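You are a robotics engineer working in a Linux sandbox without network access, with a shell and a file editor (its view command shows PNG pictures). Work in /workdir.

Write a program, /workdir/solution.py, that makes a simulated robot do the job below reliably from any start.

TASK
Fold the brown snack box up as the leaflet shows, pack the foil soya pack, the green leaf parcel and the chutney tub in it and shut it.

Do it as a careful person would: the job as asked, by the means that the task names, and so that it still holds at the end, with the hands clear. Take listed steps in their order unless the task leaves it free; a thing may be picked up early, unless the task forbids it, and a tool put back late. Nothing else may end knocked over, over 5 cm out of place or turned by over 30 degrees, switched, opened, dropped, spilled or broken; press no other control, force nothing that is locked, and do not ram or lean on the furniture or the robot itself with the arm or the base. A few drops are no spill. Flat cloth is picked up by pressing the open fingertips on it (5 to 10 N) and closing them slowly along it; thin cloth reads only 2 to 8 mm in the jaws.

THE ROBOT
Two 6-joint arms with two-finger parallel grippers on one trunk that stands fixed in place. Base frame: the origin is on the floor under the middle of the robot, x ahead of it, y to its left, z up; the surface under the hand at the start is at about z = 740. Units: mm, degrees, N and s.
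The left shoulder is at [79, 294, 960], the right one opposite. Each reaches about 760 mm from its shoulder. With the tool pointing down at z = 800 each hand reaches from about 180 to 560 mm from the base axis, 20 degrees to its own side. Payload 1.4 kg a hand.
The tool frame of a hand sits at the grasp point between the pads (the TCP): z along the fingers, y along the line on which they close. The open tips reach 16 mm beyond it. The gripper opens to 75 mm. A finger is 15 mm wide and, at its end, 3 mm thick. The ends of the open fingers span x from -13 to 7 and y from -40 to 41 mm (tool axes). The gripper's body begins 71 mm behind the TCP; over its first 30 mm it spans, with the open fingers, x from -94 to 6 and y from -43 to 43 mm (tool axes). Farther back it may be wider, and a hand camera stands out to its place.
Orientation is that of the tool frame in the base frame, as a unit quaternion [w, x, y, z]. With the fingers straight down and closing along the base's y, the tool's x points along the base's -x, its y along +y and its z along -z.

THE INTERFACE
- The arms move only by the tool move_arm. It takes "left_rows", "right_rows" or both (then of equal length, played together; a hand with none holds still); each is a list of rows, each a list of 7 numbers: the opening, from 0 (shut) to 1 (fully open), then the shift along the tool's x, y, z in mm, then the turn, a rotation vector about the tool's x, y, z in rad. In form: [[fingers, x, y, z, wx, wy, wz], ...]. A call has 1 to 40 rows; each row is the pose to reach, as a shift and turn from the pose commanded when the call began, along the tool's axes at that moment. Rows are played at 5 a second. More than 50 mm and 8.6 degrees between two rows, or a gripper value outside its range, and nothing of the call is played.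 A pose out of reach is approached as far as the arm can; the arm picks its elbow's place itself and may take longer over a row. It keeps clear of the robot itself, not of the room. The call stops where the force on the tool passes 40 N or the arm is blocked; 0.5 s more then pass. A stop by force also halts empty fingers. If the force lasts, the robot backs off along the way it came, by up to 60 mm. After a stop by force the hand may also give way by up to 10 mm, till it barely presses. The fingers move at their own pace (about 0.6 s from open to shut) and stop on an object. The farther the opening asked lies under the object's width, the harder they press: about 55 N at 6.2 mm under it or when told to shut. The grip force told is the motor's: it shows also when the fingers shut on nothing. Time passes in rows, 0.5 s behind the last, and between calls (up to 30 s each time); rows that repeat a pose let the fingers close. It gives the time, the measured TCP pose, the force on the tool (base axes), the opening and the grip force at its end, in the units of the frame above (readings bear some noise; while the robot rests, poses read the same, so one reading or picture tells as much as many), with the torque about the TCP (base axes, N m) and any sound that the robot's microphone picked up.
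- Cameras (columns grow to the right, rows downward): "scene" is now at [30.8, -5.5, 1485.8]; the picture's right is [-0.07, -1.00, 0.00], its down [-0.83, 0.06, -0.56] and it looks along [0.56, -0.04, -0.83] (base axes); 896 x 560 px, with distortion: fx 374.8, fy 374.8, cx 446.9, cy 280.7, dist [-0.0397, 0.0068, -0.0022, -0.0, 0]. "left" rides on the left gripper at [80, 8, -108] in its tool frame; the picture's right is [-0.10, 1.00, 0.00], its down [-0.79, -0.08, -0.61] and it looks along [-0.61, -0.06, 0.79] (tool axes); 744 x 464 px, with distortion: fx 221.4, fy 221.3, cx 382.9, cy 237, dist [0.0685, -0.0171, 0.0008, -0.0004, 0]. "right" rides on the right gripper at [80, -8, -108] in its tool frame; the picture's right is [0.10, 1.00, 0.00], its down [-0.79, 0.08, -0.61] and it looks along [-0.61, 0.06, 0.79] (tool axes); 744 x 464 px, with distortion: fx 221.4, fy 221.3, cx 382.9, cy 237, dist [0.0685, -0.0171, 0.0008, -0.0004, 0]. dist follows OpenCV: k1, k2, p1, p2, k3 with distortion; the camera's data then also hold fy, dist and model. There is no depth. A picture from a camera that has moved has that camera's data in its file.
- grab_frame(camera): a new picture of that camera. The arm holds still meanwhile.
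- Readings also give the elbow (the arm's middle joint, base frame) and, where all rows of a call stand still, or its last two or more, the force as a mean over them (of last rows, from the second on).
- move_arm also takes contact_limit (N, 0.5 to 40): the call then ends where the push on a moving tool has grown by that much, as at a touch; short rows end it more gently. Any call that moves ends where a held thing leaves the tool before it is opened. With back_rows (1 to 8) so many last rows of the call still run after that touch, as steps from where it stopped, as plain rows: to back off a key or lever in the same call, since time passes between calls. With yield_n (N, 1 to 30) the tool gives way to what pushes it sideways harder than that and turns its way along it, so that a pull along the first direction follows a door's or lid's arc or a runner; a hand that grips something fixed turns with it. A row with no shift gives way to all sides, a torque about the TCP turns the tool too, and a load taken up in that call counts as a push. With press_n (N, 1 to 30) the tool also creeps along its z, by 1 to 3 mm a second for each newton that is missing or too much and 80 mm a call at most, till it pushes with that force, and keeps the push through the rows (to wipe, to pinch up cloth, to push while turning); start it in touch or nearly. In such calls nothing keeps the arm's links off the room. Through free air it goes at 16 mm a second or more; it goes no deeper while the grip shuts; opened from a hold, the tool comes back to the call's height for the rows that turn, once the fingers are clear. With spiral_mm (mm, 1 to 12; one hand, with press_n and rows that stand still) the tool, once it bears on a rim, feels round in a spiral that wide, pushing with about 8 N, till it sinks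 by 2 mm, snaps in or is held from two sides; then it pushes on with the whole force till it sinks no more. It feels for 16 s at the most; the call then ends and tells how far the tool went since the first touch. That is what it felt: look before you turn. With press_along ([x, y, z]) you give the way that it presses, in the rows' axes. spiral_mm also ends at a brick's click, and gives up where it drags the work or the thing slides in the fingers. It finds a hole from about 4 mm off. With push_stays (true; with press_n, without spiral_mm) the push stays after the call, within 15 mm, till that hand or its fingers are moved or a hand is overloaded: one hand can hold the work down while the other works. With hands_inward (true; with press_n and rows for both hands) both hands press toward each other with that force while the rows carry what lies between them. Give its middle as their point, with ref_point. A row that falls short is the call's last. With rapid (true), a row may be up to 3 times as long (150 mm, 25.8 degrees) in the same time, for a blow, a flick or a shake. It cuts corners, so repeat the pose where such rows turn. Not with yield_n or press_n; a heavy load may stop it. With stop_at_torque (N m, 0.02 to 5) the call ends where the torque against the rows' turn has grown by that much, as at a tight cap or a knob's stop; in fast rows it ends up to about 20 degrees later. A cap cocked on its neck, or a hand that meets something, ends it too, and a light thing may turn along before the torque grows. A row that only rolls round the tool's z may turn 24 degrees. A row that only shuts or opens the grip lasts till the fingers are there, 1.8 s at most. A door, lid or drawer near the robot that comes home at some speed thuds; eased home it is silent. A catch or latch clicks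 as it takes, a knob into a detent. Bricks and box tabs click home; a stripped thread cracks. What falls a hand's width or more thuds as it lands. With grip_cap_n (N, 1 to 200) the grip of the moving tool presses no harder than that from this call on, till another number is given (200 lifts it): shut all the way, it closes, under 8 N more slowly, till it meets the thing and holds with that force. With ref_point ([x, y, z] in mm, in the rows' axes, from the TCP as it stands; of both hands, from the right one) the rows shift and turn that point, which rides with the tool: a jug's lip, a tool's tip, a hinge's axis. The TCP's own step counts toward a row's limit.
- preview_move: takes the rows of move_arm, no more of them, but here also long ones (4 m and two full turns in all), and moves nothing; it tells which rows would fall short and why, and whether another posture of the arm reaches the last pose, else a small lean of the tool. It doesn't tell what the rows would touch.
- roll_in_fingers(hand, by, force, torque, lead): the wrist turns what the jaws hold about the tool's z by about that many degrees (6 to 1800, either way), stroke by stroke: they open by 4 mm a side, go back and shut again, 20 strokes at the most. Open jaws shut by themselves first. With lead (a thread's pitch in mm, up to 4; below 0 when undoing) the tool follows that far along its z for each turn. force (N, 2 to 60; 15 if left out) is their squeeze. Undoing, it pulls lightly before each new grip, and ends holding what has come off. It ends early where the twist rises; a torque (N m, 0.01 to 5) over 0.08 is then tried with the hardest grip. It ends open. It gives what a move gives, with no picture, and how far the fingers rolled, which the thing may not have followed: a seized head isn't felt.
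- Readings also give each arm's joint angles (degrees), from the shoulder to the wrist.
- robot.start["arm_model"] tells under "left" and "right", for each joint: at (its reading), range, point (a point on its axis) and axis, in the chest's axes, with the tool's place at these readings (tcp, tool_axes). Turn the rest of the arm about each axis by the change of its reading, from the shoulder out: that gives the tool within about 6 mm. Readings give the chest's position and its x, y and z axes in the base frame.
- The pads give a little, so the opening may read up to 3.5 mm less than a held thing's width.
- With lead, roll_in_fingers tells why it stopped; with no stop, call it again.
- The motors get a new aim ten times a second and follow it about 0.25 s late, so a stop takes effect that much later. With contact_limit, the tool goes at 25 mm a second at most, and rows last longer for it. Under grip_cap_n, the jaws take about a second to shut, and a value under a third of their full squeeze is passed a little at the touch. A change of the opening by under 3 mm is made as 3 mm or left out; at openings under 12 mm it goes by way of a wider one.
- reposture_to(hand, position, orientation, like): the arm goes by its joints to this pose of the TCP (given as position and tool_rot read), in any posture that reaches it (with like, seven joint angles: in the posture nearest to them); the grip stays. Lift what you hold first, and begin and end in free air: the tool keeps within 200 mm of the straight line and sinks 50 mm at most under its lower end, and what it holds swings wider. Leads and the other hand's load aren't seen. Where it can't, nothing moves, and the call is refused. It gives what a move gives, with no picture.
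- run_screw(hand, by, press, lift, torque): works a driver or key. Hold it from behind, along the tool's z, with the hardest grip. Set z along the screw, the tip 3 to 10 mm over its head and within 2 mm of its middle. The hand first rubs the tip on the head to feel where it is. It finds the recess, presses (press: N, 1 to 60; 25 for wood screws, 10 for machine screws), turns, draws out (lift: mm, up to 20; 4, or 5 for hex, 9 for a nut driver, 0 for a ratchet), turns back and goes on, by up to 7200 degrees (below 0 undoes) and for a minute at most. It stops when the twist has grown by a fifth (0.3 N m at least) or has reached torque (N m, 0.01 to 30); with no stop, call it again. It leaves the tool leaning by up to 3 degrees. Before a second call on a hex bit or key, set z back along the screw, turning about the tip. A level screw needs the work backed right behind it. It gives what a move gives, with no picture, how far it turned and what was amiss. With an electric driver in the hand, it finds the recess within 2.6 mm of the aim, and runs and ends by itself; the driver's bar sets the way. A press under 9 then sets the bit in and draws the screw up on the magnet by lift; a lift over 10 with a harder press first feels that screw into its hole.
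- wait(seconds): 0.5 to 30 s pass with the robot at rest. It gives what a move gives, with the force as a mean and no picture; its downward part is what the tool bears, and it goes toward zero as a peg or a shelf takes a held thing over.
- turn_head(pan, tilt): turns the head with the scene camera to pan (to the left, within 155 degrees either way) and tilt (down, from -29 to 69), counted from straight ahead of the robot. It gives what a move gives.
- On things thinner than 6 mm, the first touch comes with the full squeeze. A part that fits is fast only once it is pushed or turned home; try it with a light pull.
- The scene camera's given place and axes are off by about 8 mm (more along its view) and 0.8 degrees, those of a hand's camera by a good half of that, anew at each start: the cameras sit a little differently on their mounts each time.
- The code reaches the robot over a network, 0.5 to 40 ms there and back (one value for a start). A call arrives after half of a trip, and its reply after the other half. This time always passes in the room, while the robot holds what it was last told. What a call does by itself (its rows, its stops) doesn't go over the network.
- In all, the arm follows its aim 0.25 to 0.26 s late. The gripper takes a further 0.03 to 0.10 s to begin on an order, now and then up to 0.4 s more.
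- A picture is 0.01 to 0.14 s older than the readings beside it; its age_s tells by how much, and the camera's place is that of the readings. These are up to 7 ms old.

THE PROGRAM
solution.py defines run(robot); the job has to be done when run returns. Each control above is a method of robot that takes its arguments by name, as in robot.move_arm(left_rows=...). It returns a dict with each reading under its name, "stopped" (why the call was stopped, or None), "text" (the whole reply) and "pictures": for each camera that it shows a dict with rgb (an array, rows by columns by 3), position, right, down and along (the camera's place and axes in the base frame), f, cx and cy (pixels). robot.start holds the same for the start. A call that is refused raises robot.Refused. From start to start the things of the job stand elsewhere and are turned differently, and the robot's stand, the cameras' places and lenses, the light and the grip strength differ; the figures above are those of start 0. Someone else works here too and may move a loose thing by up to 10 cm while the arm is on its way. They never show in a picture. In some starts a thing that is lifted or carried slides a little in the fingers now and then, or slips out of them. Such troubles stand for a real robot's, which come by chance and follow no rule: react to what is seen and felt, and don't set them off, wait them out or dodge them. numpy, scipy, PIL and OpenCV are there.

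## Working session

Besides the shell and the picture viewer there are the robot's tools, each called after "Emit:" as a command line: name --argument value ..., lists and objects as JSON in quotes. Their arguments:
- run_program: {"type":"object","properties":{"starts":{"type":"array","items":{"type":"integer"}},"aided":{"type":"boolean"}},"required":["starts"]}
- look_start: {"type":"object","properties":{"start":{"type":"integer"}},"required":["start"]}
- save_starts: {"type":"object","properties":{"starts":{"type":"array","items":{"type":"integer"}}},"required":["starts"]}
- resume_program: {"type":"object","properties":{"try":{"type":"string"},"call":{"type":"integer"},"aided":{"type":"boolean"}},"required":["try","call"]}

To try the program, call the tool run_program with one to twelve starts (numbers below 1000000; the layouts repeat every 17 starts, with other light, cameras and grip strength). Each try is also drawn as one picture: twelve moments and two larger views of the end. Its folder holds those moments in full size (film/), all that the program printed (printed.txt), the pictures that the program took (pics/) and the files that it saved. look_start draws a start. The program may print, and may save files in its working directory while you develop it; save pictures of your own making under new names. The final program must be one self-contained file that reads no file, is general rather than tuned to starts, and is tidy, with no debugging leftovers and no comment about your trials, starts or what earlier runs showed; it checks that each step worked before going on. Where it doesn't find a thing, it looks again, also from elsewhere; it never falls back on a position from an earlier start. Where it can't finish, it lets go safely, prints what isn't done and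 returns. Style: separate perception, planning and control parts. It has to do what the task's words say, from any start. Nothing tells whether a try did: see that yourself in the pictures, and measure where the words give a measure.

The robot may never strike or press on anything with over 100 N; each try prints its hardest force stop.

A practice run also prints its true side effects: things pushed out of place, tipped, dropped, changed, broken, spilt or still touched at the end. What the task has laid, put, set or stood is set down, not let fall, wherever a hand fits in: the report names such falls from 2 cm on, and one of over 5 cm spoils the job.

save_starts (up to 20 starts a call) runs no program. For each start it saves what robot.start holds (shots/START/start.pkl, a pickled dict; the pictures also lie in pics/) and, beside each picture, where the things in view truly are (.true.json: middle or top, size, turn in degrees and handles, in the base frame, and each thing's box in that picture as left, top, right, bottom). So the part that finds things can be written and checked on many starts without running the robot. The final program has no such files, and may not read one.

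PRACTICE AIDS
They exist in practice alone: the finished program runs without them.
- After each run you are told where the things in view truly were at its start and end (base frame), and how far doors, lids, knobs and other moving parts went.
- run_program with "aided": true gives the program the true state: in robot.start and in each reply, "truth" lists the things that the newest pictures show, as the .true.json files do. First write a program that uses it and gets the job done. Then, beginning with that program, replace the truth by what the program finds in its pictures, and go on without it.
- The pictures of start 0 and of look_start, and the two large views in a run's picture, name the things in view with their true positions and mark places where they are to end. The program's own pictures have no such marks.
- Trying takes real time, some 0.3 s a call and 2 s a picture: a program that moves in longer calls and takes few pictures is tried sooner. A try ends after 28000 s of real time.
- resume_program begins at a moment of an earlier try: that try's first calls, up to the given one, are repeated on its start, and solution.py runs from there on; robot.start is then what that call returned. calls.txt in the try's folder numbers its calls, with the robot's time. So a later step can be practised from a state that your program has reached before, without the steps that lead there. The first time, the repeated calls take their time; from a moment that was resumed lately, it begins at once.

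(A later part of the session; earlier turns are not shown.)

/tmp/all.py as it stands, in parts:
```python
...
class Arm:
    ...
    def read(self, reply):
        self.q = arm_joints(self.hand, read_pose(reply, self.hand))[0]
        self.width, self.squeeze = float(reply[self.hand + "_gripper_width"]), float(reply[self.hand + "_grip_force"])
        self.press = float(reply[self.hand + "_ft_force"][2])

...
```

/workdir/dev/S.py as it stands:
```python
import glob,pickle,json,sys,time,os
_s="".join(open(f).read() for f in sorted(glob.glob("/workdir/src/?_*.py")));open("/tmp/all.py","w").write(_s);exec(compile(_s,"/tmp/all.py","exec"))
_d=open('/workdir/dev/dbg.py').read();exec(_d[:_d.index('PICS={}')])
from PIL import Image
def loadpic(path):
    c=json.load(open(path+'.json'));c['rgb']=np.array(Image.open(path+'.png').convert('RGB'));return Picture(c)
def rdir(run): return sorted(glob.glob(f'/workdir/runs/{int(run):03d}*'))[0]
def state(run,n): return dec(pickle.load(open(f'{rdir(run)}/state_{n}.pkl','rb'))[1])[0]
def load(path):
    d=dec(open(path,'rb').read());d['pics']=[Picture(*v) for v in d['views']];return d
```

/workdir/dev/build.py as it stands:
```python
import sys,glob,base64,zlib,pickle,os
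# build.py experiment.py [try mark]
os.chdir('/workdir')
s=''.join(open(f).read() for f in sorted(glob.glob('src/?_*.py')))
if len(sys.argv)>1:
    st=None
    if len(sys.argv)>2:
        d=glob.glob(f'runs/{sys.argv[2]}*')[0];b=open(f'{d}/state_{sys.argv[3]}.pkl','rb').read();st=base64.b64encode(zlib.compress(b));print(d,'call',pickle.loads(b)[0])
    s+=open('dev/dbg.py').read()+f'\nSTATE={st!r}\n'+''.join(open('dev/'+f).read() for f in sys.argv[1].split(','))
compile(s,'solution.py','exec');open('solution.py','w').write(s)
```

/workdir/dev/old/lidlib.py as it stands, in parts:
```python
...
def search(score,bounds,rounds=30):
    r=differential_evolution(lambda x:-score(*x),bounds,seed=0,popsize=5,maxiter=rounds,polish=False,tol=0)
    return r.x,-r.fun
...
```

```bash
cd /workdir; cat src/e_control.py
```

```text
# ======================================================================================
# Control
# ======================================================================================

def read_pose(reply, hand):
    w, x, y, z = reply[hand + "_tool_rot"]
    return Pose(reply[hand + "_position"], Rotation.from_quat([x, y, z, w]).as_matrix())


def number_after(words, text, otherwise):
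    found = re.search(words + r" (\d+(\.\d+)?)", text)
    return float(found[1]) if found else otherwise


class Arm:
    """Turns aims into commands for one soft arm, allowing for its calibration, friction and load."""

    GIVE = np.array([0.06, 0.06, 0.06, 0.1, 0.1, 0.1])  # bending that the motors do not read

    def __init__(self, hand, reply):
        self.hand = hand
        self.command = read_pose(reply, hand)
        self.calibration = ArmCalibration(hand, self.command.inverse() @ Picture(reply["pictures"][hand]).camera)
        self.friction = np.array([0.2, 0.6, 0.5, 0.35, 0.35, 0.3])  # degrees by which each joint trails
        self.drift, self.trim = np.zeros(6), np.zeros(3)
        self.read(reply)
        self.aim = Aim(self.command(TIP), self.command.R, self.width)

    def read(self, reply):
        self.q = arm_joints(self.hand, read_pose(reply, self.hand))[0]
        self.width, self.squeeze = float(reply[self.hand + "_gripper_width"]), float(reply[self.hand + "_grip_force"])
        self.press = float(reply[self.hand + "_ft_force"][2])

    @property
    def strain(self):
        """How far each joint is held back from its command by something other than friction."""
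        strain = arm_joints(self.hand, self.command)[0] - self.q
        return strain - np.clip(strain, -self.friction, self.friction)

    @property
    def pose(self):
        return self.calibration.true_pose(self.q - self.GIVE * self.strain)

    def commands(self, path):
        """The poses and openings to command so that the tool follows a path of aims."""
        commands, before = [], self.calibration.joints_for(self.aim.tool)
        for aim in path:
            q = self.calibration.joints_for(aim.tool)
            self.drift = np.clip(self.drift + (q - before) / 0.3, -1, 1)
            strain = load_strain(self.hand, q, aim.point, aim.force, aim.moment)
            ahead = q + strain * (1 + self.GIVE) + self.drift * self.friction
            pose = arm_chain(self.hand, np.clip(ahead, *JOINT_RANGE.T))[0]
            commands.append((pose.shifted(self.trim), 0.0 if aim.shut else aim.opening))
            before, self.aim = q, aim
        return commands

    def rows(self, commands):
        steps = [(opening, self.command.step_to(pose)) for pose, opening in commands]
        return [[float(np.clip(opening / JAW_SPAN, 0, 1)), *step[:3].tolist(), *np.radians(step[3:]).tolist()]
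                for opening, step in steps]

    def miss(self):
        """The shift that would bring the aimed point of the tool to its place."""
        return self.aim.place - self.pose(self.aim.point)

    def unloaded(self):
        """The aim that leaves the tool where it is, exerting nothing."""
        self.aim, self.trim = self.aim.shifted(self.trim), np.zeros(3)
        return self.aim.relaxed(place=self.pose(self.aim.point), R=self.pose.R,
                                opening=self.width if self.aim.shut else self.aim.opening)

    def rest_where_it_is(self):
        self.aim, self.drift = self.unloaded(), np.zeros(6)

    def learn_friction(self):
        """After a move through free air, the joints trail by their friction alone."""
        trail = arm_joints(self.hand, self.command)[0] - self.q
        self.friction = np.clip(self.friction + 0.15 * self.drift * (trail - self.drift * self.friction), 0.1, 1.5)


class Arms:
    """Moves both arms through aims. It offers a manoeuvre the same methods as a rehearsal does."""

    def __init__(self, robot):
        self.robot = robot
        self.arm = {hand: Arm(hand, robot.start) for hand in HANDS}
        self.room = Room({hand: arm.calibration for hand, arm in self.arm.items()})
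        self.head_error = Pose()
        self.landmarks, self.suspects = {}, set()
        self.clicks = 0
        self.slack = set()  # the hands whose load a stop has taken off

    def __getitem__(self, hand):
        return self.arm[hand]

    def note(self, reply):
        """Take in a reply. After a stop, both hands are commanded to where they are."""
        for hand, arm in self.arm.items():
            arm.read(reply)
            if reply.get("stopped"):
                arm.command = read_pose(reply, hand)
                self.slack.add(hand)
        self.clicks += str(reply.get("heard")).count("click")

    def picture(self, camera):
        data = self.robot.grab_frame(camera=camera)["pictures"][camera]
        if camera in HANDS:
            return Picture(data, self[camera].calibration.camera(self[camera].q))
        picture = Picture(data)
        picture.camera = picture.camera @ self.head_error
        self.room.hide_robot(picture, {hand: arm.aim for hand, arm in self.arm.items()})
        return picture

    def jump(self, hand, aim):
        """Go by the joints through free air; this also sets the command anew."""
        arm = self[hand]
        pose = arm_chain(hand, arm.calibration.joints_for(aim.tool))[0]
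        x, y, z, w = Rotation.from_matrix(pose.R).as_quat().tolist()
        self.note(self.robot.reposture_to(hand=hand, position=pose.p.tolist(), orientation=[w, x, y, z]))
        arm.command, arm.aim, arm.trim = pose, aim, np.zeros(3)

    def send(self, steps, **options):
        """Play steps in one call. Gives how many were begun, why it was stopped and by how far a hand fell short."""
        poses = {hand: [self[hand].command, *[step[hand][0] for step in steps]] for hand in steps[0]}
        rows = {hand + "_rows": self[hand].rows([step[hand] for step in steps]) for hand in poses}
        reply = self.robot.move_arm(**rows, **options)
        stop, reaches = reply.get("stopped") or "", {key.split()[0]: reply[key] for key in reply if "out of reach" in key}
        begun = int(number_after("row", " ".join([stop, *reaches.values()]), len(steps)))
        begun = min(max(begun, 1), len(steps))
        shortfalls = {hand: number_after("short by", reaches.get(hand, ""), 0) for hand in poses}
        for hand, shortfall in shortfalls.items():
            back = poses[hand][begun].step_to(poses[hand][begun - 1])
            self[hand].command = poses[hand][begun].nudged(back * min(1, shortfall / (np.linalg.norm(back[:3]) + 1e-9)))
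        self.note(reply)
        return begun, stop, max(shortfalls.values())

    def play(self, paths, carrying=False, **options):
        """Play paths of aims. After a stop that does no harm, the loads are taken up again and the rest follows."""
        todo = [dict(zip(paths, step)) for step in zip(*(self[hand].commands(path) for hand, path in paths.items()))]
        at_work = all(path[-1].shut or path[-1].force.any() for path in paths.values())
        interruptions = 0
        while todo:
            todo = self.in_short_rows(todo)
            count = min(len(todo), 40)
            idle = {hand: (arm.command, 0.0 if arm.aim.shut else arm.aim.opening)
                    for hand, arm in self.arm.items() if hand not in todo[0] and arm.aim is not PARKING[hand]}
            begun, stop, shortfall = self.send(todo[:count], **options)
            interruptions += bool(stop) or begun < count
            shifted = "left the tool" in stop and not carrying
            strained = "blocked" in stop and at_work and not carrying and begun == count
            if interruptions > 8 or shortfall > 8 or stop and not (shifted or strained):
                for arm in self.arm.values():
                    arm.rest_where_it_is()
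                raise Interrupted(stop or "a hand does not reach so far")
            todo = todo[begun - shifted:]
            if stop and idle:
                todo = [{**idle, **step} for step in todo] or [idle]

    def in_short_rows(self, steps):
        """Steps (a pose and an opening for each hand), split where one is too long or takes up a load again."""
        rows, before = [], {hand: (self[hand].command, None) for hand in steps[0]}
        for step in steps:
            ways = {hand: before[hand][0].step_to(pose) for hand, (pose, _) in step.items()}
            parts = 1 + int(max(max(np.linalg.norm(w[:3]) / 47, np.linalg.norm(w[3:]) / 8.2) for w in ways.values()))
            ease = 3 if self.slack & set(step) else 1
            rows += [{hand: (before[hand][0].nudged(share * ways[hand]), step[hand][1]) for hand in step}
                     for share in np.linspace(0, 1, ease * parts + 1)[1:]**ease]
            before, self.slack = step, self.slack - set(step)
        return rows

    def move(self, routes, step=25.0, turn=6.0, hold=0, **options):
        """Lead each hand through its list of aims; the hands reach their n-th aims together."""
        paths = {hand: [self[hand].aim] for hand in routes}
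        for leg in zip(*routes.values()):
            pairs = [(paths[hand][-1], aim) for hand, aim in zip(routes, leg)]
            count = 1
            for start, end in pairs:
                change = start.tool.step_to(end.tool)
                load = np.linalg.norm((end.force - start.force) / [2.5, 2.5, 6])
                count = max(count, np.linalg.norm(change[:3]) / step + load, np.linalg.norm(change[3:]) / turn + load)
            count = int(np.ceil(count))
            for path, (start, end) in zip(paths.values(), pairs):
                path += [start.toward(end, (k + 1) / count) for k in range(count)]
        self.play({hand: path[1:] + path[-1:] * hold for hand, path in paths.items()}, **options)

    def go(self, hand, *aims, **options):
        self.move({hand: aims}, **options)

    def settle(self, hand, along=(X, Y, Z), tolerance=1.5, carrying=False):
        """Work off what is left between the aim and the true place, unless something is in the way."""
        arm, along, trim = self[hand], np.array(along), self[hand].trim
        for _ in range(5):
            if np.abs(along @ arm.miss()).max() < tolerance:
                return
            arm.trim = np.clip(arm.trim + 0.7 * along @ arm.miss() @ along, -12, 12)
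            self.play({hand: [arm.aim]}, carrying)
        if np.abs(along @ arm.miss()).max() > 2 * tolerance:
            arm.trim = (arm.trim + trim) / 2

    def reach(self, hand, aim):
        """Set the jaws and go to an aim through free air."""
        arm = self[hand]
        if arm.aim.shut or abs(arm.aim.opening - aim.opening) > 2:
            self.go(hand, arm.aim.about(TIP).opened(aim.opening), grip_cap_n=200)
        arm.aim, arm.trim = arm.aim.shifted(arm.trim), np.zeros(3)
        self.play({hand: plan_transit(self.room, hand, arm.aim, aim, self[OTHER[hand]].aim)})

    def grasp(self, hand, aim, cap):
        self.go(hand, aim, hold=6, grip_cap_n=cap)
        if not max(0.8, aim.opening - 8) < self[hand].width < aim.opening + 8:
            raise Interrupted(f"the {hand} hand missed its grasp")

    def loosen(self, hand):
        """Open the jaws just so far that they no longer squeeze what they hold."""
        arm = self[hand]
        for opening in arm.width + np.array([1.3, 1.7, 2.1, 2.6]):
            if arm.squeeze > 12:
                self.go(hand, arm.aim.but(opening=opening, shut=False), hold=8)

    def ease(self, hand, aim):
        """Stop pressing: a hand that still pressed would strike the table once its jaws opened."""
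        for _ in range(6):
            self.go(hand, aim.relaxed(), hold=2)
            if self[hand].press < 14:
                return
            self[hand].command = self[hand].command.shifted(-4 * Z)  # it lies deeper than was thought

    def unloaded(self, hand):
        return self[hand].unloaded()

    def miss(self, hand):
        return self[hand].miss()

    def wait(self, seconds):
        self.note(self.robot.wait(seconds=seconds))

    def clicked(self, times):
        return self.clicks >= times

    def need(self, **_):
        """What a manoeuvre needs has been seen to in its rehearsal."""

    def watch(self, landmarks):
        """Note the points that tell whether things have moved. After a false alarm, a thing is let off once."""
        unmoved = {name for name in self.suspects & set(landmarks)
                   if np.linalg.norm(landmarks[name].mean(0) - self.landmarks[name].mean(0)) < 5}
        self.landmarks, self.suspects = {name: landmarks[name] for name in set(landmarks) - unmoved}, set()

    def moved_things(self, hand):
        """The names of the things in whose places this hand's camera or the head's sees the bare table."""
        self.suspects = set()
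        for picture in (self.picture(hand), self.picture("scene")):
            for name, points in self.landmarks.items():
                seen_from_above = unit(picture.camera.p - points)[:, 2] > 0.45
                if picture.shows("bare table", points)[seen_from_above].sum() >= 4:
                    self.suspects.add(name)
        return self.suspects

    def confirm(self, hand):
        """Make sure that nothing was moved while the hand was on its way."""
        if self.moved_things(hand):
            raise Interrupted(f"the {min(self.suspects)} has moved")

    def locate(self, hand, item):
        """A thing's place as the camera of the hand above it sees it."""
        seen = find_items(self.picture(hand), self.room.table).get(item.name)
        if not seen:
            return item
        step = item.foot.step_to(seen.foot)
        if np.hypot(*step[:2]) > 16 or abs(wrap(step[5], 180)) > 14:
            raise Interrupted(f"the {item.name} has moved")
        return Item(item.name, item.foot.nudged([*step[:2], 0, 0, 0, wrap(step[5], 180)]))

    def back_out(self):
        """Take all load off, let go and draw both hands back from where they are."""
        for hand, arm in self.arm.items():
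            if arm.aim.touching is not None:
                with suppress(Interrupted):
                    self.ease(hand, arm.unloaded())
        for hand, arm in self.arm.items():
            for way in (-arm.pose.R[:, 2], Z, unit(Z + SIDE[hand] * Y)):
                with suppress(Interrupted):
                    if arm.aim.touching is not None:
                        free = arm.unloaded().opened(min(JAW_SPAN, arm.width + 22))
                        self.go(hand, free, hold=2, grip_cap_n=40)
                        self.go(hand, free.shifted(60 * way + 15 * Z, touching=None), step=12)

    def park(self):
        away = [hand for hand in HANDS if self[hand].aim is not PARKING[hand]]
        for hand in sorted(away, key=lambda hand: -SIDE[hand] * self[hand].aim.place[1]):
            try:
                self.reach(hand, PARKING[hand])
            except Interrupted:
                self.go(hand, self.unloaded(hand).lifted(50), step=12)
                self.reach(hand, PARKING[hand])
            self.jump(hand, PARKING[hand])
```

```bash
cd /workdir; cat src/c_planning.py
```

```text
# ======================================================================================
# Planning: aims, free space, and the search for a way to carry out a manoeuvre
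# ======================================================================================

FINGERS_DOWN = np.diag([-1.0, 1.0, -1.0])
TIP = np.array([0.0, 0.0, TIP_LENGTH])


def attitude(yaw, lean=0.0, toward=0.0):
    """Fingers down, turned by yaw, with the wrist leaning toward a compass direction.

    At yaw 0 the jaws close along y, the camera is on the -x side and the gripper's body on +x.
    """
    return rotation([-sin(toward), cos(toward), 0], lean) @ rotation(Z, yaw) @ FINGERS_DOWN


class Aim:
    """Where a point of the tool is to be, how the tool stands, its opening and what it exerts there.

    With `shut` the jaws squeeze what fills that opening. `box` is the box as it should be by then.
    With `touching` the fingers may be on the table, on flat card and on the panels and things named.
    """

    def __init__(self, place, R, opening=0.0, force=(0, 0, 0), point=TIP, moment=(0, 0, 0), shut=False, box=None,
                 touching=None):
        self.place, self.R, self.opening = np.asarray(place, float), R, opening
        self.force, self.point, self.moment = np.array([force, point, moment], float)
        self.shut, self.box, self.touching = shut, box, touching

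    @property
    def tool(self):
        return Pose(self.place - self.R @ self.point, self.R)

    def but(self, **changes):
        return Aim(**{**vars(self), **changes})

    def about(self, point):
        """The same pose, given by another point of the tool."""
        return self.but(place=self.tool(point), point=point)

    def shifted(self, shift, **changes):
        return self.but(place=self.place + shift, **changes)

    def relaxed(self, **changes):
        return self.but(force=(0, 0, 0), moment=(0, 0, 0), **changes)

    def opened(self, opening, **changes):
        return self.relaxed(opening=opening, shut=False, **changes)

    def backed(self, distance):
        return self.relaxed().shifted(-distance * self.R[:, 2])

    def lifted(self, height):
        return self.relaxed().shifted(height * Z)

    def landing(self):
        """The aims that set the tool down gently and then put this aim's load on."""
        return [*map(self.lifted, (8, 4, 1.5, 0)), *[self.but(force=n * unit(self.force)) for n in (1, 2.5)], self]

    def within(self, frame):
        """This aim, given in a frame, as seen from outside that frame."""
        return self.but(place=frame(self.place), R=frame.R @ self.R, force=frame.R @ self.force,
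                        moment=frame.R @ self.moment)

    def toward(self, other, share):
        turn, start = Pose(R=self.R).step_to(Pose(R=other.R))[3:], self.tool(other.point)
        return other.but(place=start + share * (other.place - start), R=self.R @ rotation(turn, share),
                         force=self.force + share * (other.force - self.force),
                         moment=self.moment + share * (other.moment - self.moment))


# Parked, the hands are out of the head's view of the table and their cameras look at it from the sides.
PARKING = {hand: Aim((270, 435 * SIDE[hand], 950), attitude(0, 31, 120 * SIDE[hand]), JAW_SPAN) for hand in HANDS}


def stacked(aims, field):
    return np.array([getattr(aim, field) for aim in aims], float)


def tool_poses(aims):
    return Pose([aim.tool.p for aim in aims], stacked(aims, "R"))


def ball_row(start, end, count):
    return np.linspace(start, end, count, axis=-2)


FINGER_BALLS = np.vstack([ball_row([0, 1, 12, 4], [0, 2, -4, 5], 3), ball_row([-1, 4, -14, 7], [-9, 17, -58, 16], 4),
                          ball_row([-11, 2, 3, 3], [-19, 3, -8, 4], 2), [[-42, 16, -58, 15]],
                          ball_row([-27, 4, -20, 6], [-75, 12, -60, 14], 4)])
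BODY_BALLS = np.vstack([[[x, y, -86, 19] for x in (-12, -44, -76) for y in (-26, 0, 26)],
                        ball_row([-44, 0, -120, 34], [-44, 0, -180, 34], 3),
                        ball_row([0, 0, -125, 10], [70, 0, -120, 10], 4), [[88, 0, -118, 27]]])
HAND_BALLS = np.vstack([FINGER_BALLS, FINGER_BALLS * [1, -1, 1, 1], BODY_BALLS])
RADII = np.r_[HAND_BALLS[:, 3], np.linspace(42, 36, 3), np.linspace(76, 42, 6), np.linspace(48, 68, 5)]
IS_FINGER = np.arange(len(RADII)) < 2 * len(FINGER_BALLS)
BELOW_ELBOW = np.arange(len(RADII)) < len(RADII) - 5
JAW_TRAVEL = (np.sign(HAND_BALLS[:, 1]) * IS_FINGER[:len(HAND_BALLS)] / 2)[:, None] * Y


def arm_balls(hand, tools, openings):
    """For a stack of tool poses, the centres of balls that cover fingers, gripper, camera and arm."""
    local = HAND_BALLS[:, :3] + openings[:, None, None] * JAW_TRAVEL
    _, points, axes = arm_chain(hand, arm_joints(hand, tools)[0])
    _, shoulder, elbow, knuckle, wrist, _ = points.swapaxes(0, 1)
    hump = elbow + 30 * unit(np.cross(knuckle - elbow, axes[:, 1]))
    motor = knuckle + 0.84 * (wrist - knuckle) + 68 * unit(np.cross(wrist - knuckle, axes[:, 1]))
    return np.hstack([local @ tools.R.swapaxes(1, 2) + tools.p[:, None], ball_row(knuckle, motor, 3),
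                      ball_row(hump, knuckle, 6), ball_row(shoulder, elbow, 5)])


def gaps_between(first, second):
    """The least distances between two stacks of arms."""
    squares = dot(first, first) + dot(second, second).swapaxes(1, 2) - 2 * first @ second.swapaxes(1, 2)
    return np.min(np.sqrt(np.abs(squares)) - RADII - RADII[:, None], axis=(1, 2))


class Room:
    """What the arms and the box have to keep clear of. Gaps are in mm beyond a safe distance."""

    STAND = Block(Pose((-50, 0, 449)), (400, 1400, 898))

    def __init__(self, calibrations):
        self.calibrations = calibrations
        self.table = self.box = None
        self.things = {}

    def without(self, names):
        room = copy(self)
        room.things = {name: thing for name, thing in self.things.items() if name not in names}
        return room

    def hide_robot(self, picture, aims):
        """Mark the parts of the head's picture that the arms and their stand cover."""
        for hand, aim in aims.items():
            picture.hide(arm_balls(hand, tool_poses([aim]), stacked([aim], "opening"))[0], RADII)
        front, _, top = self.STAND.pose(self.STAND.size / 2)
        picture.hide(list(product(front - np.array([15, 60, 105]), range(-500, 501, 20), [top])), 32)

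    def gaps(self, hand, aims, other_aims):
        """By kind of obstacle, the gap at each of a hand's aims while the other hand is at its own."""
        tools, openings, other = tool_poses(aims), stacked(aims, "opening"), OTHER[hand]
        q, margin = self.calibrations[hand].unbent_joints(tools)
        margin = np.minimum(margin, arm_joints(hand, tools)[1])
        strain = load_strain(hand, q, *(stacked(aims, field) for field in ("point", "force", "moment")))
        commands = arm_chain(hand, q + 1.1 * strain)[0]
        balls, commanded = arm_balls(hand, tools, openings), arm_balls(hand, commands, openings)
        at_work = np.array([aim.touching is not None for aim in aims])[:, None] & IS_FINGER
        on_table_top = (stacked(aims, "force")[:, 2] < 0) & (stacked(aims, "place")[:, 2] < TABLE_Z + 2 * CARD)

        def least(name, distances):
            spared = np.array([name in (aim.touching or ()) for aim in aims])[:, None]
            return np.where(at_work, np.where(spared, np.inf, 3 * (distances - RADII) + 8), distances - RADII).min(1)

        gaps = {"reach": np.minimum(2 * (margin - 4), 3 * arm_joints(hand, commands)[1]),
                "stand": (self.STAND.distances([balls, commanded]) - RADII)[..., BELOW_ELBOW].min((0, 2)) - 16,
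                "table": np.where(at_work, np.inf, balls[..., 2] - RADII - TABLE_Z - CARD).min(1),
                "table's edge": np.where(on_table_top, -self.table.distances(stacked(aims, "place")) - 10, np.inf),
                "other arm": gaps_between(
                    commanded, arm_balls(other, tool_poses(other_aims), stacked(other_aims, "opening"))) - 20}
        gaps.update({name: least(name, thing.distances(balls)) for name, thing in self.things.items()})
        boxes = np.array([aim.box or self.box for aim in aims])
        distances = np.full((len(PANELS), *at_work.shape), np.inf)
        for box in set(boxes):
            found = box.distances(balls[boxes == box].reshape(-1, 3)).reshape(len(PANELS), -1, len(RADII))
            distances[:, boxes == box] = np.where(box.raised[:, None, None], found, np.inf)
        return {**gaps, **{name: least(name, found) for name, found in zip(PANELS, distances)}}

    def clearances(self, hand, aims, other_aim):
        return np.min(list(self.gaps(hand, aims, [other_aim]).values()), 0)

    def box_gaps(self, boxes):
        """The gaps of the box itself. Where it is too near to something already, it may stay as near."""
        boxes = [self.box, *boxes]
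        rims = np.array([COARSE_RIM.of(box)[0] for box in boxes])
        gaps = {name: thing.distances(rims).min(1) - 4 for name, thing in {**self.things, "stand": self.STAND}.items()}
        gaps["table's edge"] = 15 - self.table.distances([box.corners("base") for box in boxes]).max(1)
        return {"box and " + name: np.where(gap > gap[0] - 1, np.inf, gap - min(gap[0], 0)) for name, gap in gaps.items()}


def plan_swing(hand, start, end):
    """A path on which all joints turn evenly, lifted where it would sag below a straight line."""
    first, last = arm_joints(hand, start.tool)[0], arm_joints(hand, end.tool)[0]
    count = 2 + int(np.max(np.abs(last - first) / [5, 5, 6, 8, 8, 8]))
    shares = np.arange(1, count) / count
    tools = arm_chain(hand, first + shares[:, None] * (last - first))[0]
    tools.p[:, 2] = np.maximum(tools.p[:, 2], (1 - shares) * start.tool.p[2] + shares * end.tool.p[2])
    return [end.relaxed(place=p + R @ TIP, R=R, point=TIP) for p, R in zip(tools.p, tools.R)] + [end]


def plan_transit(room, hand, start, end, other_aim):
    """A free path between two aims: direct, or by way of poses that are higher up or farther out."""
    def clearance(aims):
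        return room.clearances(hand, [aim.relaxed(touching=None, box=end.box) for aim in aims], other_aim).min()

    needed = min(clearance([start, end]), 15) - 8
    direct = plan_swing(hand, start, end)
    generator, best = np.random.default_rng(0), (clearance(direct), direct)
    for attempt in range(1, 200):
        if best[0] >= needed:
            break
        spread = min(1.0, 0.3 + attempt / 30)
        ways = [direct[len(direct) // 2]] if attempt % 2 else [start.relaxed(opening=end.opening), end]
        ways = [way.shifted(spread * generator.uniform([-60, -90, 0], [110, 90, 130]),
                            R=rotation(Y, -spread * generator.uniform(0, 30)) @ way.R) for way in ways]
        path = [aim for a, b in zip([start] + ways, ways + [end]) for aim in plan_swing(hand, a, b)]
        best = max(best, (clearance(path), path), key=lambda option: option[0])
    if best[0] < min(needed, 0) - 6:
        raise Failed(f"there is no free way for the {hand} hand")
    return best[1]


def plan_views(room, hand, count):
    """Varied poses from which a hand's camera sees much of the flat blank's outline."""
    outline, middle = room.box.pose(outline_samples(12.0)[0]), room.box.pose([0, -40, 0])
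    generator, views = np.random.default_rng(0), []
    for _ in range(4000):
        place = generator.uniform([250, -330, 810], [580, 330, 900])
        aim = Aim(place, attitude(*generator.uniform([-170, 0, 0], [170, 50, 360])), JAW_SPAN)
        sight = unit(aim.tool.inverse()(outline) - [80, 0, -108])
        seen = (sight @ [-0.61, 0, 0.79] > 0.62) & (sight @ [0.79, 0, 0.61] > -0.1) & (sight[:, 0] < 0.08)
        if seen.mean() > 0.5 and np.linalg.norm(place - middle) < 340 + max(0, -SIDE[hand] * middle[1] - 150):
            views.append(aim)
    joints, margins = arm_joints(hand, tool_poses(views))
    usable = np.flatnonzero((margins > 12) & (room.clearances(hand, views, PARKING[OTHER[hand]]) > 25))
    chosen, weighted = list(usable[:1]), joints * [3, 1, 1, 1, 1.5, 0.5]
    while len(chosen) < min(count, len(usable)):
        chosen.append(usable[np.linalg.norm(weighted[usable, None] - weighted[chosen], axis=2).min(1).argmax()])
    return [views[index] for index in sorted(chosen, key=lambda index: -joints[index, 5])]


class Rehearsal:
    """Stands in for the arms while a manoeuvre is thought through, and notes where they would go."""

    def __init__(self):
        self.aims, self.visits, self.needs = dict(PARKING), {hand: [] for hand in HANDS}, {}

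    def move(self, routes, **_):
        for leg in zip(*routes.values()):
            self.aims.update(zip(routes, leg))
            for hand in routes:
                self.visits[hand].append((self.aims[hand], self.aims[OTHER[hand]]))

    def go(self, hand, *aims, **_):
        self.move({hand: aims})

    def unloaded(self, hand):
        return self.aims[hand].relaxed()

    def miss(self, _):
        return np.zeros(3)

    def moved_things(self, _):
        return set()

    def locate(self, _, item):
        return item

    def need(self, **gaps):
        self.needs.update(gaps)

    def ignore(self, *_, **__):
        """What does not lead a hand anywhere plays no part in a rehearsal."""

    reach = grasp = go
    settle = loosen = ease = wait = confirm = clicked = ignore

    def least_gaps(self, room):
        found = [room.gaps(hand, *zip(*visits)) for hand, visits in self.visits.items() if visits]
        found.append(room.box_gaps({aim.box or room.box for visits in self.visits.values() for aim, _ in visits}))
        least = {}
        for name, gap in [entry for gaps in [*found, self.needs] for entry in gaps.items()]:
            least[name] = min(least.get(name, np.inf), np.min(gap))
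        return least


class Near:
    """A setting that may stray from its best value, within a range and at a cost for each unit."""

    def __init__(self, best, low, high, cost):
        self.best, self.low, self.high, self.span, self.cost = best, low, high, high - low, cost

    def nearest(self, value):
        return float(np.clip(round(value), self.low, self.high))


class Plan:
    """A manoeuvre with all its settings, rated by their cost and by the room that it leaves."""

    AMPLE_GAP = 12.0

    def __init__(self, room, manoeuvre, settings, cost):
        self.manoeuvre, self.settings, self.box = manoeuvre, settings, room.box
        if "box_x" in settings:
            self.box = room.box.moved(on_table(settings["box_x"], settings["box_y"], settings["box_yaw"]))
        rehearsal = Rehearsal()
        self.outcome = self.run(rehearsal) or self.box
        self.gaps = rehearsal.least_gaps(room)
        self.clearance = min(self.gaps.values())
        self.penalty = cost + sum(0.6 * max(0, self.AMPLE_GAP - gap) + 4 * max(0, -gap) for gap in self.gaps.values())

    def run(self, arms):
        """Gives the box as the manoeuvre should leave it, or None if that is as before."""
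        settings = {name: value for name, value in self.settings.items() if not name.startswith("box_")}
        return self.manoeuvre(arms, self.box, **settings)

    def __lt__(self, other):
        return self.penalty < other.penalty


def station(x, y, yaw):
    """Options that leave it to the search where the box is to stand."""
    return {"box_x": Near(x, 300, 470, 0.03), "box_y": Near(y, -150, 70, 0.03), "box_yaw": Near(yaw, -45, 45, 0.08)}


class Search:
    """Searches a manoeuvre's settings: each option is a fixed value, a tuple of alternatives or a `Near`."""

    def __init__(self, room, manoeuvre, options):
        self.room, self.manoeuvre = room, manoeuvre
        self.ranges = {name: option for name, option in options.items() if isinstance(option, Near)}
        self.choices = {name: option if isinstance(option, tuple) else [getattr(option, "best", option)]
                        for name, option in options.items()}
        self.generator = np.random.default_rng(0)

    def rated(self, settings):
        cost = sum(near.cost * abs(settings[name] - near.best) for name, near in self.ranges.items())
        return Plan(self.room, self.manoeuvre, settings, cost)

    def first_plans(self):
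        return [self.rated(dict(zip(self.choices, values))) for values in product(*self.choices.values())]

    def changed(self, plan, values):
        return self.rated({**plan.settings, **{name: self.ranges[name].nearest(value) for name, value in values}})

    def improved(self, plan, effort, spread):
        """Vary a few settings at a time and keep what is better."""
        for _ in range(effort * len(self.ranges)):
            names = self.generator.permutation(list(self.ranges))[:self.generator.integers(1, 5)]
            values = [self.generator.normal(plan.settings[name], spread * self.ranges[name].span) for name in names]
            plan = min(plan, self.changed(plan, zip(names, values)))
        return plan

    def evolved(self, plan):
        """Vary all settings together, each round in the ways that did best before. Slow, but finds narrow gaps."""
        middle = np.array([plan.settings[name] for name in self.ranges], float)
        scatter = np.diag([(near.span / 4)**2 for near in self.ranges.values()])
        for _ in range(70):
            draws = self.generator.multivariate_normal(middle, scatter, 20)
            best = sorted(self.changed(plan, zip(self.ranges, values)) for values in draws)[:5]
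            steps = np.array([[other.settings[name] for name in self.ranges] for other in best]) - middle
            middle, scatter = middle + steps.mean(0), 0.8 * scatter + 0.25 * steps.T @ steps / len(steps)
            plan = min(plan, best[0])
        return plan


def find_plan(room, manoeuvre, like=None, /, **options):
    """The best way found to carry out a manoeuvre. The settings of a plan `like` it are tried as well."""
    search = Search(room, manoeuvre, {**(manoeuvre.__kwdefaults__ or {}), **options})
    plans = search.first_plans()
    if like:
        plans.append(search.rated({name: like.settings[name] for name in search.choices}))
    for count, effort, spread in ((8, 2, 0.4), (3, 6, 0.25), (1, 12, 0.12), (1, 6, 0.04)):
        plans.sort()
        if plans[0].penalty > 2:
            plans[:count] = [search.improved(plan, effort, spread) for plan in plans[:count]]
    for plan in sorted(plans)[:4]:
        if "box_x" in options and min(plans).clearance < -2:
            plans.append(search.evolved(plan))
    return min(plans)
```

```bash
cd /workdir/dev; python build.py; wc -l ../solution.py; cat M.py | head -60; cat L; cat T; ls ../runs/097_start102 | head -30
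```

```text
2199 ../solution.py
# M.py run: one compact paragraph per start
import glob,re,sys
AB={'set_aside':'as','rake':'rk','pry':'p','crease_over':'c','slide':'s','fold_ear':'e','roll_front_wall':'FW','raise_back_wall':'BW','fold_lid_panel':'w','pack':'pk','shut_lid':'SH','press_tabs':'pt','drag':'dr'}
for d in sorted(glob.glob(f'/workdir/runs/{sys.argv[1]}*'),key=lambda d:int(d.split('start')[1])):
    o=[];m=None
    for l in open(d+'/log.txt'):
        w=l.split();n=w[0]
        if w[1] in AB:
            m=AB[w[1]];P=int(re.search(r' P(\d+)',l)[1]);o.append((f'{n}:' if m in('FW','SH','rk') else '')+m+(f'(P{P})' if P>19 else ''))
        elif w[1]=='look':
            A=re.findall(r'([A-Z]+)=(-?\d+)(/-?\d+)?(\*?)',l);B=[a for a in A if m in('BW','SH') or a[0] not in('BW','LID')]
            k={'BW':2,'SH':2,'FW':1,'s':0,'as':0,'rk':0,'pk':0,'pt':0}.get(m,1)
            o[-1]+=','.join(a[1]+a[2] for a in B[:k])
            o+=[f'[{n} {a[0]}={a[1]}{a[2]}{a[3]}]' for a in A if a not in B[:k] and a[2] and abs(int(a[1])-int(a[2][1:]))>13]
            e=re.search(r'ERR\[(.*?)\]',l)
            if e and max(abs(float(x))*f for x,f in zip(e[1].split(),(1,1,2)))>5: o.append(f'[{n} ERR{e[1]}]')
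            if m!='SH': o+=[f'[{n} {x}]' for x in re.findall(r'\w+ unseen|\w+ off\[.*?\]',l)]
        elif w[1]=='!':
            if 'click' in l: o[-1]+='+'*l.count('click')
            elif 'INT stopped' in l or 'INT left hand out' in l or 'INT right hand out' in l: o[-1]+='INT'
            elif 'left the tool' in l and w[2].startswith(('pry','crease')): pass
            else:
                t=re.sub(r'; the command.*|stopped stopped in |\(the readings.*|the force on the tool passed its limit at |the arm was |out of reach, approached as far as the arm can|hand|the ','',' '.join(w[2:]));o.append(f'<{n} {t[:95]}>')
        elif w[1]=='locate':
            e=re.search(r'err \[(.*?)\]',l)
            if 'unseen' in l or e and max(abs(float(x)) for x in e[1].split()[:2])>6: o.append(f'[{n} {" ".join(w[1:])}]')
        elif w[1]=='ready': o.append('v'+w[3]+','+w[4])
        elif w[1] in('DONE','FAILED'): o.append(' '.join(w)[:230])
        elif w[1]=='end': o.append(' '.join(x for x in w[2:] if not re.match(r'[A-Z]+=(8[6-9]|9[0-4])$|WT=7[5-9]|IW=10[0-3]|cpu|.*,753,t0',x)))
    print(d.split('_')[-1],re.sub(' +',' ',' '.join(o)))
#!/bin/bash
# L [run_prefix] [from] [to]
for d in $(ls -d /workdir/runs/${1}* | sort | tail -${N:-1}); do echo $d; awk -v a=${2:-0} -v b=${3:-99999} '$1>=a && $1<=b' $d/log.txt | grep -v '! INT stopped' | sed 's/; the commande.*//; s/stopped stopped in/stop/; s/(the readings are.*//; s/the force on the tool passed its limit/force/; s/the arm was //; s/(hand on something outside)/(outside)/; s/out of reach, approached as far as the arm can/OOR/; s/the arm can.t take that pose from this posture/posture/' | sed -z 's/\n[0-9]* *  look/ =>/g; s/\n[0-9]*   locate/ loc/g' | cut -c1-200; done
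#!/bin/bash
# T [run] [from] [to]: compact trace
d=$(ls -d /workdir/runs/${1}* | sort | tail -1)
awk -v a=${2:-0} -v b=${3:-99999} '{n=($1=="#")?$2:($1=="miss")?n:$1} n>=a && n<=b' $d/trace.txt | sed -z 's/\n    miss/ m/g' | grep -v "\(settle\|reach\|back_out\) .*w[0-9.]* *\( m.*\)\?$" | sed 's/ [a-z_]*:/ :/; s/  */ /g; s/\[ /[/g' | cut -c1-170
calls.txt
confirm_0094.pkl
film
film.png
locate_0063.pkl
locate_0126.pkl
locate_0140.pkl
locate_0172.pkl
locate_0931.pkl
locate_0960.pkl
locate_0988.pkl
log.pkl
log.txt
look_0085.pkl
look_0102.pkl
look_0116.pkl
look_0134.pkl
look_0152.pkl
look_0167.pkl
look_0189.pkl
look_0201.pkl
look_0218.pkl
look_0235.pkl
look_0248.pkl
look_0265.pkl
look_0282.pkl
look_0298.pkl
look_0315.pkl
look_0334.pkl
look_0351.pkl
```

```bash
cd /workdir/dev; for s in 102 113 115 119 122 123 124 129 131 133 135 136; do echo "== $s"; grep -n -A4 "raise_back_wall" ../runs/097_start$s/printed.txt | cut -c1-260 | head -24; done
```

```text
== 102
== 113
== 115
== 119
== 122
== 123
== 124
== 129
== 131
== 133
== 135
== 136
```

```bash
cd /workdir/dev; for s in 102 113 115 119 122 123 124 129 131 133 135 136; do echo "== $s"; grep -A2 " raise_back_wall" ../runs/097_start$s/log.txt | grep -v "^--" | cut -c1-170 | head -12; done
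```

```text
== 102
721 raise_back_wall tilt-7 peak83 P2 
740   look (416,-130,-28) BW=15
740 slide left yaw-90 tilt-16 ->(415,57,-28) FW P2 
== 113
637 raise_back_wall tilt-7 along-6 P2 
655   look (415,-74,-23) BW=19
655 slide left yaw-90 tilt-6 along11 ->(417,42,-25) FW P1 
== 115
494 raise_back_wall tilt-8 peak78 P6 
518   look (417,-79,-31) BW=15
518 slide left yaw-90 tilt-10 ->(401,56,-25) FW P1 
== 119
513 raise_back_wall tilt-11 P2 
531   look (418,-152,-30) ERR[-2.   1.1  0.4] BW=28
531 slide left yaw-90 tilt-19 ->(401,24,-28) FW P2 
== 122
595 raise_back_wall tilt-21 P2 
616   look (408,-137,-17) BW=28
616 slide left yaw-90 tilt-16 ->(397,68,-25) FW P2 
== 123
548 raise_back_wall tilt-13 peak82 P4 
574   look (374,-6,-17) BW=26
574 fold_lid_panel yaw90 LW tilt79 along-34 peak153 seconds25 lead34 swing44 turn0 P13 FL:3
== 124
548 raise_back_wall tilt-8 P2 
572   look (417,-71,-24) BW=27
572 slide left yaw-90 tilt-10 ->(395,24,-25) FW P1 
== 129
553 raise_back_wall tilt-8 peak83 P3 
579   look (406,-54,-24) BW=27
579 fold_lid_panel yaw90 radius32 handle_along20 LW tilt81 along-40 peak153 seconds25 lead32 swing44 turn0 P14 
== 131
499 raise_back_wall tilt-8 along-8 peak83 P4 
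524   look (410,-67,-26) BW=26
524 slide left yaw-90 tilt-6 along11 ->(397,32,-25) FW P1 
== 133
584 raise_back_wall tilt-7 along10 peak83 P4 
609   look (408,-73,-26) BW=25
609 slide left yaw-90 tilt-6 along11 ->(397,24,-25) FW P1 
== 135
482 raise_back_wall tilt-5 along12 P3 
501   look (406,-60,-24) BW=27
501 slide left yaw-90 tilt-3 ->(397,59,-25) FW P1 
== 136
524 raise_back_wall tilt-6 along-4 peak83 P3 
548   look (416,-104,-30) BW=14
548 slide left yaw-90 tilt-12 along11 ->(415,55,-25) FW P2 
```

```bash
cd /workdir/dev; python M.py 097
```

```text
start102 v11,11 as as <94 moved chutney tub> <94 INT chutney tub has moved> 102:rk as(P21) <126 INT chutney tub has moved> as(P21) [140 locate [-13.9 3.4 0. ] err [-13. 0.6 0. ]] <143 INT left missed its grasp> 152:rk as p-1 p-1 p-1 p(P23)10 p21 p34 p69 c78 s p <345 pry:21 row 13 (right ): blocked ( on something outside)>19 p <358 pry:21 row 13 (right ): blocked>25 p36 p69 c90 s c97 s e88 s e89 s e91 s e91 s 670:FW++87 BW15 s w91 pt s w94 pt w61 pk pk pk pt 1022:SH82/92,98/88 1063 DONE t=1850 @(420,3,741,0,t0)
start113 v11,11 as as 102:rk 118:rk 130:rk as [154 locate [ 3.9 -1.3 0. ] err [ 6.6 0.2 -0.1]] p12 p(P20)21 p(P20)26 p(P21)38 dr p(P24)56 s p72 c94 p21 p34 p69 c88 s e91 s e90 s e91 e90 s 590:FW++88 BW19 s w92 pt s w94 pt w61 pk pk pk pt 897:SH98/88,86 934 DONE t=1684 @(421,-3,741,4,t0)
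start115 v11,11 as as p24 p42 p71 c88 s p19 p34 p69 c92 s e89 s e91 s e90 e92 s 442:FW++ <481 roll_fron:64 row 6 (left ): held thing left tool>88 BW15 s w91 pt s w93 pt w63 pk pk as <730 moved foil soya pack> <730 INT foil soya pack has moved> pk pt 771:SH98/88,87 809 DONE t=1500 @(390,-18,741,4,t0)
start119 v11,11 as as p1 p19 p33 p69 s c93 p20 p40 p71 c92 s e88 s e89 s e91 e90 s 470:FW++89 BW28 s w90 pt s w94 pt w60 pk pk pk pt 796:SH98/89,87 836 DONE t=1481 @(403,-14,741,2,t0)
start122 v11,11 as as p(P28)10 dr p <143 pry:19 row 6 (right ): blocked ( on something outside)>22 dr p56 s p71 c96 s p <253 pry:21 row 13 (right ): blocked ( on something outside)>20 p <266 pry:21 row 13 (right ): blocked>34 p <280 pry:21 row 13 (right ): blocked>74 c <294 crease_ov:11 row 20 (right ): blocked ( on something outside)>79 c97 s e89 s e91 s e88 s e89 s 540:FW++89 BW28 s w92 pt s w94 pt w60 pk pk pk pt 911:SH98/89,87 956 DONE t=1692 @(389,-13,741,1,t0)
start123 v11,11 as as as p24 p65 c94 s p18 p30 p60 c <242 crease_ov:10 row 16 (right ): blocked ( on something outside)> <243 crease_ov:11 row 26 (right ): blocked>INT66 [254 LFE=-38/-22] s c95 s e88 s e89 e88 s e91 s(P22) 496:FW(P22)++89 BW26 w88 pt s w92 pt w98/88 pk pk pk pt 833:SH82/93,98/86 872 DONE t=1549 @(356,-22,741,6,t0)
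start124 v11,11 as as p23 p46 p72 c92 s p21 p38 p71 c92 s e91 s e89 s e89 e91 s 487:FW++88 BW27 s w90 pt s w94 pt w98/89 pk pk [796 locate [ 2.8 1. -1.1] err [ 6.5 1.2 -0.5]] pk pt 850:SH82/92,98/87 893 DONE t=1492 @(390,-10,741,3,t0)
start129 v11,11 as as [90 locate unseen err [ 0.8 -1.5 -1. ]] as p20 p35 p70 c91 s p23 p40 p74 c96 s e88 s e90 s e88 s e90 s 505:FW++88 BW27 w88 pt s w94 pt w59 pk pk pk pt 841:SH82/92,98/88 885 DONE t=1526 @(390,-18,741,2,t0)
start131 v11,11 as as <86 moved green leaf parcel> <86 INT green leaf parcel has moved> as p22 p38 p70 c95 s p27 p56 c88 e89 s e91 e89 s e91 s 439:FW++89 BW26 s w90 pt s w93 pt w60 pk pk pk pt 818:SH86,92 860 DONE t=1470 @(399,-15,741,3,t0)
start133 v11,11 as 81:rk 95:rk 107:rk as p <161 pry:21 row 14 (right ): blocked>23 p <178 pry:21 row 13 (right ): blocked>72 c <195 crease_ov:11 row 18 (right ): blocked>INT74 c92 s p28 p39 p69 c94 s e <331 moved green leaf parcel> <331 INT green leaf parcel has moved>-32 e88 s e90 s e89 s e89 s 537:FW <559 roll_fron:50 left row 1 (row 1: arm can't take that pose from this posture; short by 0.0 mm a>++89 BW25 s w90 pt s w94 pt w61 pk pk pk pt 860:SH82/91,98/88 895 DONE t=1617 @(395,-17,741,2,t0)
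start135 v11,11 as p27 p43 p71 c92 s p19 p33 p69 c94 s e88 s e90 s e89 e90 s 426:FW++88 BW27 s w91 pt s w94 pt w61 pk <693 moved foil soya pack green leaf parcel> <693 INT foil soya pack has moved> pk pk pk pt 794:SH82/92,98/87 836 DONE t=1446 @(387,-19,741,1,t0)
start136 v11,11 as as p(P22)16 p(P22)28 p(P25)48 p(P26)66 s c94 p22 p37 p69 c89 s e88 s e90 s e92 e90 s 470:FW++ <511 roll_fron:64 row 6 (left ): held thing left tool>90 BW14 s w91 pt s w94 pt w61 pk pk pk pt 834:SH86,93 875 DONE t=1511 @(418,-13,741,2,t0)
```

```bash
cd /workdir/dev; cat A.py | head -30; bash T 097_start136 524 548; python A.py 097_start136 524 548 BW,LID,FW 0.5; bash T 097_start135 482 501;  python A.py 097_start135 482 501 BW,LID,FW 0.5
```

```text
# A.py run from to keys: true angles whenever they change by 0.5
import pickle,sys,glob
from S import SH
d=sorted(glob.glob(f'/workdir/runs/{sys.argv[1]}*'))[-1];keys=sys.argv[4].split(',');A={};last={}
W={int(l.split()[0]):l.split()[1] for l in open(d+'/trace.txt') if l[0].isdigit() and len(l.split())>1};th=float(sys.argv[5]) if len(sys.argv)>5 else .5
for n,k,r in pickle.load(open(d+'/log.pkl','rb')):
    for t in r.get('truth',[]):
        if 'now' in t: A[SH.get(t['name'].replace('brown snack box ',''))]=t['now']
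    if int(sys.argv[2])<=n<=int(sys.argv[3]) and (r.get('heard') or any(abs(A.get(k,0)-last.get(k,999))>th for k in keys)):
        last=dict(A);print(n,W.get(n,k),*[f'{k}={A.get(k)}' for k in keys],r.get('heard') or '')
# 524 look (415,-101,-30) FW=90 WT=79/85* IW=96
# 524 raise_back_wall tilt-6 along-4 peak83 P3 
534 :9/take_hold:3 R5 F[0 0 2] w39.9 
536 :9/take_hold:5 R7 F[1 2 4] w8.7 @(415,-105,742,-30,t0) 
537 :10 R20 F[0 0 8] w9.0 @(373,-176,832,-29,t81) BW=81
538 :11 
539 :12 R20 F[-5 -5 2] w8.7 @(416,-106,742,-30,t0) BW=17 LID=-3
540 :13/release:2/ease R3 F[-3 -3 1] w8.7 
541 :13/release:3 R3 F[-3 -2 0] w39.9 WT=84
542 :13/release:4 R4 F[2 1 -1] w39.9 
# 548 look (416,-104,-30) BW=14
# 548 slide left yaw-90 tilt-12 along11 ->(415,55,-25) FW P2 
524 grab_frame BW=0.0 LID=-0.0 FW=89.5 
537 raise_bac:10 BW=81.4 LID=-0.0 FW=90.4 
539 raise_bac:12 BW=17.0 LID=-3.4 FW=89.6 
# 482 look (404,-58,-24) FW=88 WT=83 IW=93
# 482 raise_back_wall tilt-5 along12 P3 
488 :9/take_hold:3 R5 F[0 1 1] w39.6 
489 :9/take_hold:5 R7 F[1 1 2] w8.6 @(405,-61,741,-24,t0) 
490 :10 R21 F[1 0 7] w8.6 @(369,-138,832,-24,t83) BW=83
491 :11 
492 :12 R21 F[-7 -6 1] w8.6 @(407,-61,743,-24,t1) BW=29
493 :13/release:2/ease R3 F[-5 -4 -1] w8.6 
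494 :13/release:3 R3 F[-4 -1 0] w39.8 @(407,-61,741,-24,t0) 
495 :13/release:4 R4 F[1 0 -1] w39.8 
# 501 look (406,-60,-24) BW=27
# 501 slide left yaw-90 tilt-3 ->(397,59,-25) FW P1 
482 grab_frame BW=-0.0 LID=0.0 FW=89.5 
490 raise_bac:10 BW=83.2 LID=-0.0 FW=90.4 
492 raise_bac:12 BW=28.6 LID=-0.9 FW=89.6 
```

```bash
cd /workdir/dev; cat > /tmp/a.py <<'E'
import glob,re
for d in sorted(glob.glob('/workdir/runs/0[6-9]*')):
    try: L=open(d+'/log.txt').read().split('\n')
    except: continue
    o=[]
    for i,l in enumerate(L):
        w=l.split()
        if len(w)>1 and w[1]=='raise_back_wall':
            pk=re.search(r'peak(\d+)',l)
            for m in L[i+1:i+6]:
                if ' look ' in m:
                    b=re.search(r'BW=(\S+)',m);p=re.search(r'\((.*?)\)',m)
                    o.append(f"{pk[1] if pk else 86}>{b[1] if b else None}@{p[1]}");break
    if o: print(d.split('/')[-1].replace('start',''),*o,end=' | ')
E
python /tmp/a.py
```

```text
075_6 86>34@388,-34,-2 | 076_1 86>15@385,-24,-4 | 076_7 86>8@390,-38,-7 86>8@395,-32,-7 86>6@400,-26,-7 86>7@404,-18,-7 | 078_7 86>29@397,-58,-22 | 079_0 82>11/28*@414,-64,-24 82>23/29*@415,-61,-24 | 079_10 86>27@412,-67,-23 | 079_11 86>26@411,-85,-26 | 079_13 86>28@415,-73,-25 | 079_14 79>18@374,-23,-24 | 079_2 86>28@415,-67,-24 | 079_3 82>17/26*@404,-54,-24 | 079_4 78>28@382,21,-21 | 079_5 86>30@400,-116,-24 | 081_18 86>0@412,-103,-31 83>0@412,-103,-31 83>1@412,-103,-31 83>0@411,-104,-31 | 081_20 86>26@413,-75,-26 | 081_23 86>1@412,-65,-24 86>1@412,-65,-24 86>1@411,-65,-24 | 081_25 86>15@419,-112,-30 | 081_28 86>28@412,-82,-27 | 081_29 83>11@416,-101,-31 83>12@416,-101,-31 83>12@417,-101,-31 83>11@417,-101,-31 | 081_32 86>29@402,-83,-24 | 081_33 86>26@404,-61,-20 | 085_17 86>27@422,-75,-26 | 085_19 86>29@412,-89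,-27 | 085_21 86>27@364,-56,-14 | 085_25 86>29@421,-81,-26 | 085_27 86>26@405,-63,-24 | 085_29 86>28@405,-55,-21 | 085_31 86>15@395,-70,-25 | 085_35 83>16@415,-64,-29 | 085_40 83>26@415,-57,-27 | 085_41 86>27@404,-63,-24 | 085_43 86>26@410,-52,-24 | 085_49 86>29@395,-90,-13 | 088_22 86>27@411,-63,-24 | 088_30 81>15@376,-39,-23 | 088_37 82>15@402,-61,-26 | 088_38 82>27@380,-12,-15 | 088_42 81>24@408,-57,-26 | 088_44 86>28@405,-74,-25 | 088_46 83>15@412,-104,-31 | 088_48 83>27@410,-57,-25 | 088_50 86>15@398,-66,-23 | 090_51 80>15@417,-48,-28 | 090_52 83>27@408,-66,-26 | 090_53 81>25@412,-62,-24 | 090_54 86>28@396,-72,-23 | 090_55 86>27@366,-39,-13 | 090_56 83>26@416,-48,-24 | 090_57 82>26@417,-62,-24 | 090_58 82>15@406,-51,-25 | 090_59 86>28@402,-67,-24 | 090_60 82>27@410,-61,-25 | 090_62 82>15@412,-63,-29 | 090_66 83>27@418,-65,-25 | 091_61 86>29@415,-78,-25 | 091_63 83>28@406,-59,-23 | 091_64 83>24@411,-73,-26 | 091_65 83>26@418,-61,-24 | 091_67 86>16@404,-141,-25 | 091_71 81>25@400,-61,-24 | 091_72 82>27@374,-8,-16 | 091_73 82>25@414,-51,-24 | 091_78 86>28@417,-84,-25 | 091_79 86>27@423,-122,-29 | 091_81 86>29@396,-66,-23 | 091_84 86>27@391,-115,-22 | 097_102 83>15@416,-130,-28 | 097_113 86>19@415,-74,-23 | 097_115 78>15@417,-79,-31 | 097_119 86>28@418,-152,-30 | 097_122 86>28@408,-137,-17 | 097_123 82>26@374,-6,-17 | 097_124 86>27@417,-71,-24 | 097_129 83>27@406,-54,-24 | 097_131 83>26@410,-67,-26 | 097_133 83>25@408,-73,-26 | 097_135 86>27@406,-60,-24 | 097_136 83>14@416,-104,-30 | 
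```

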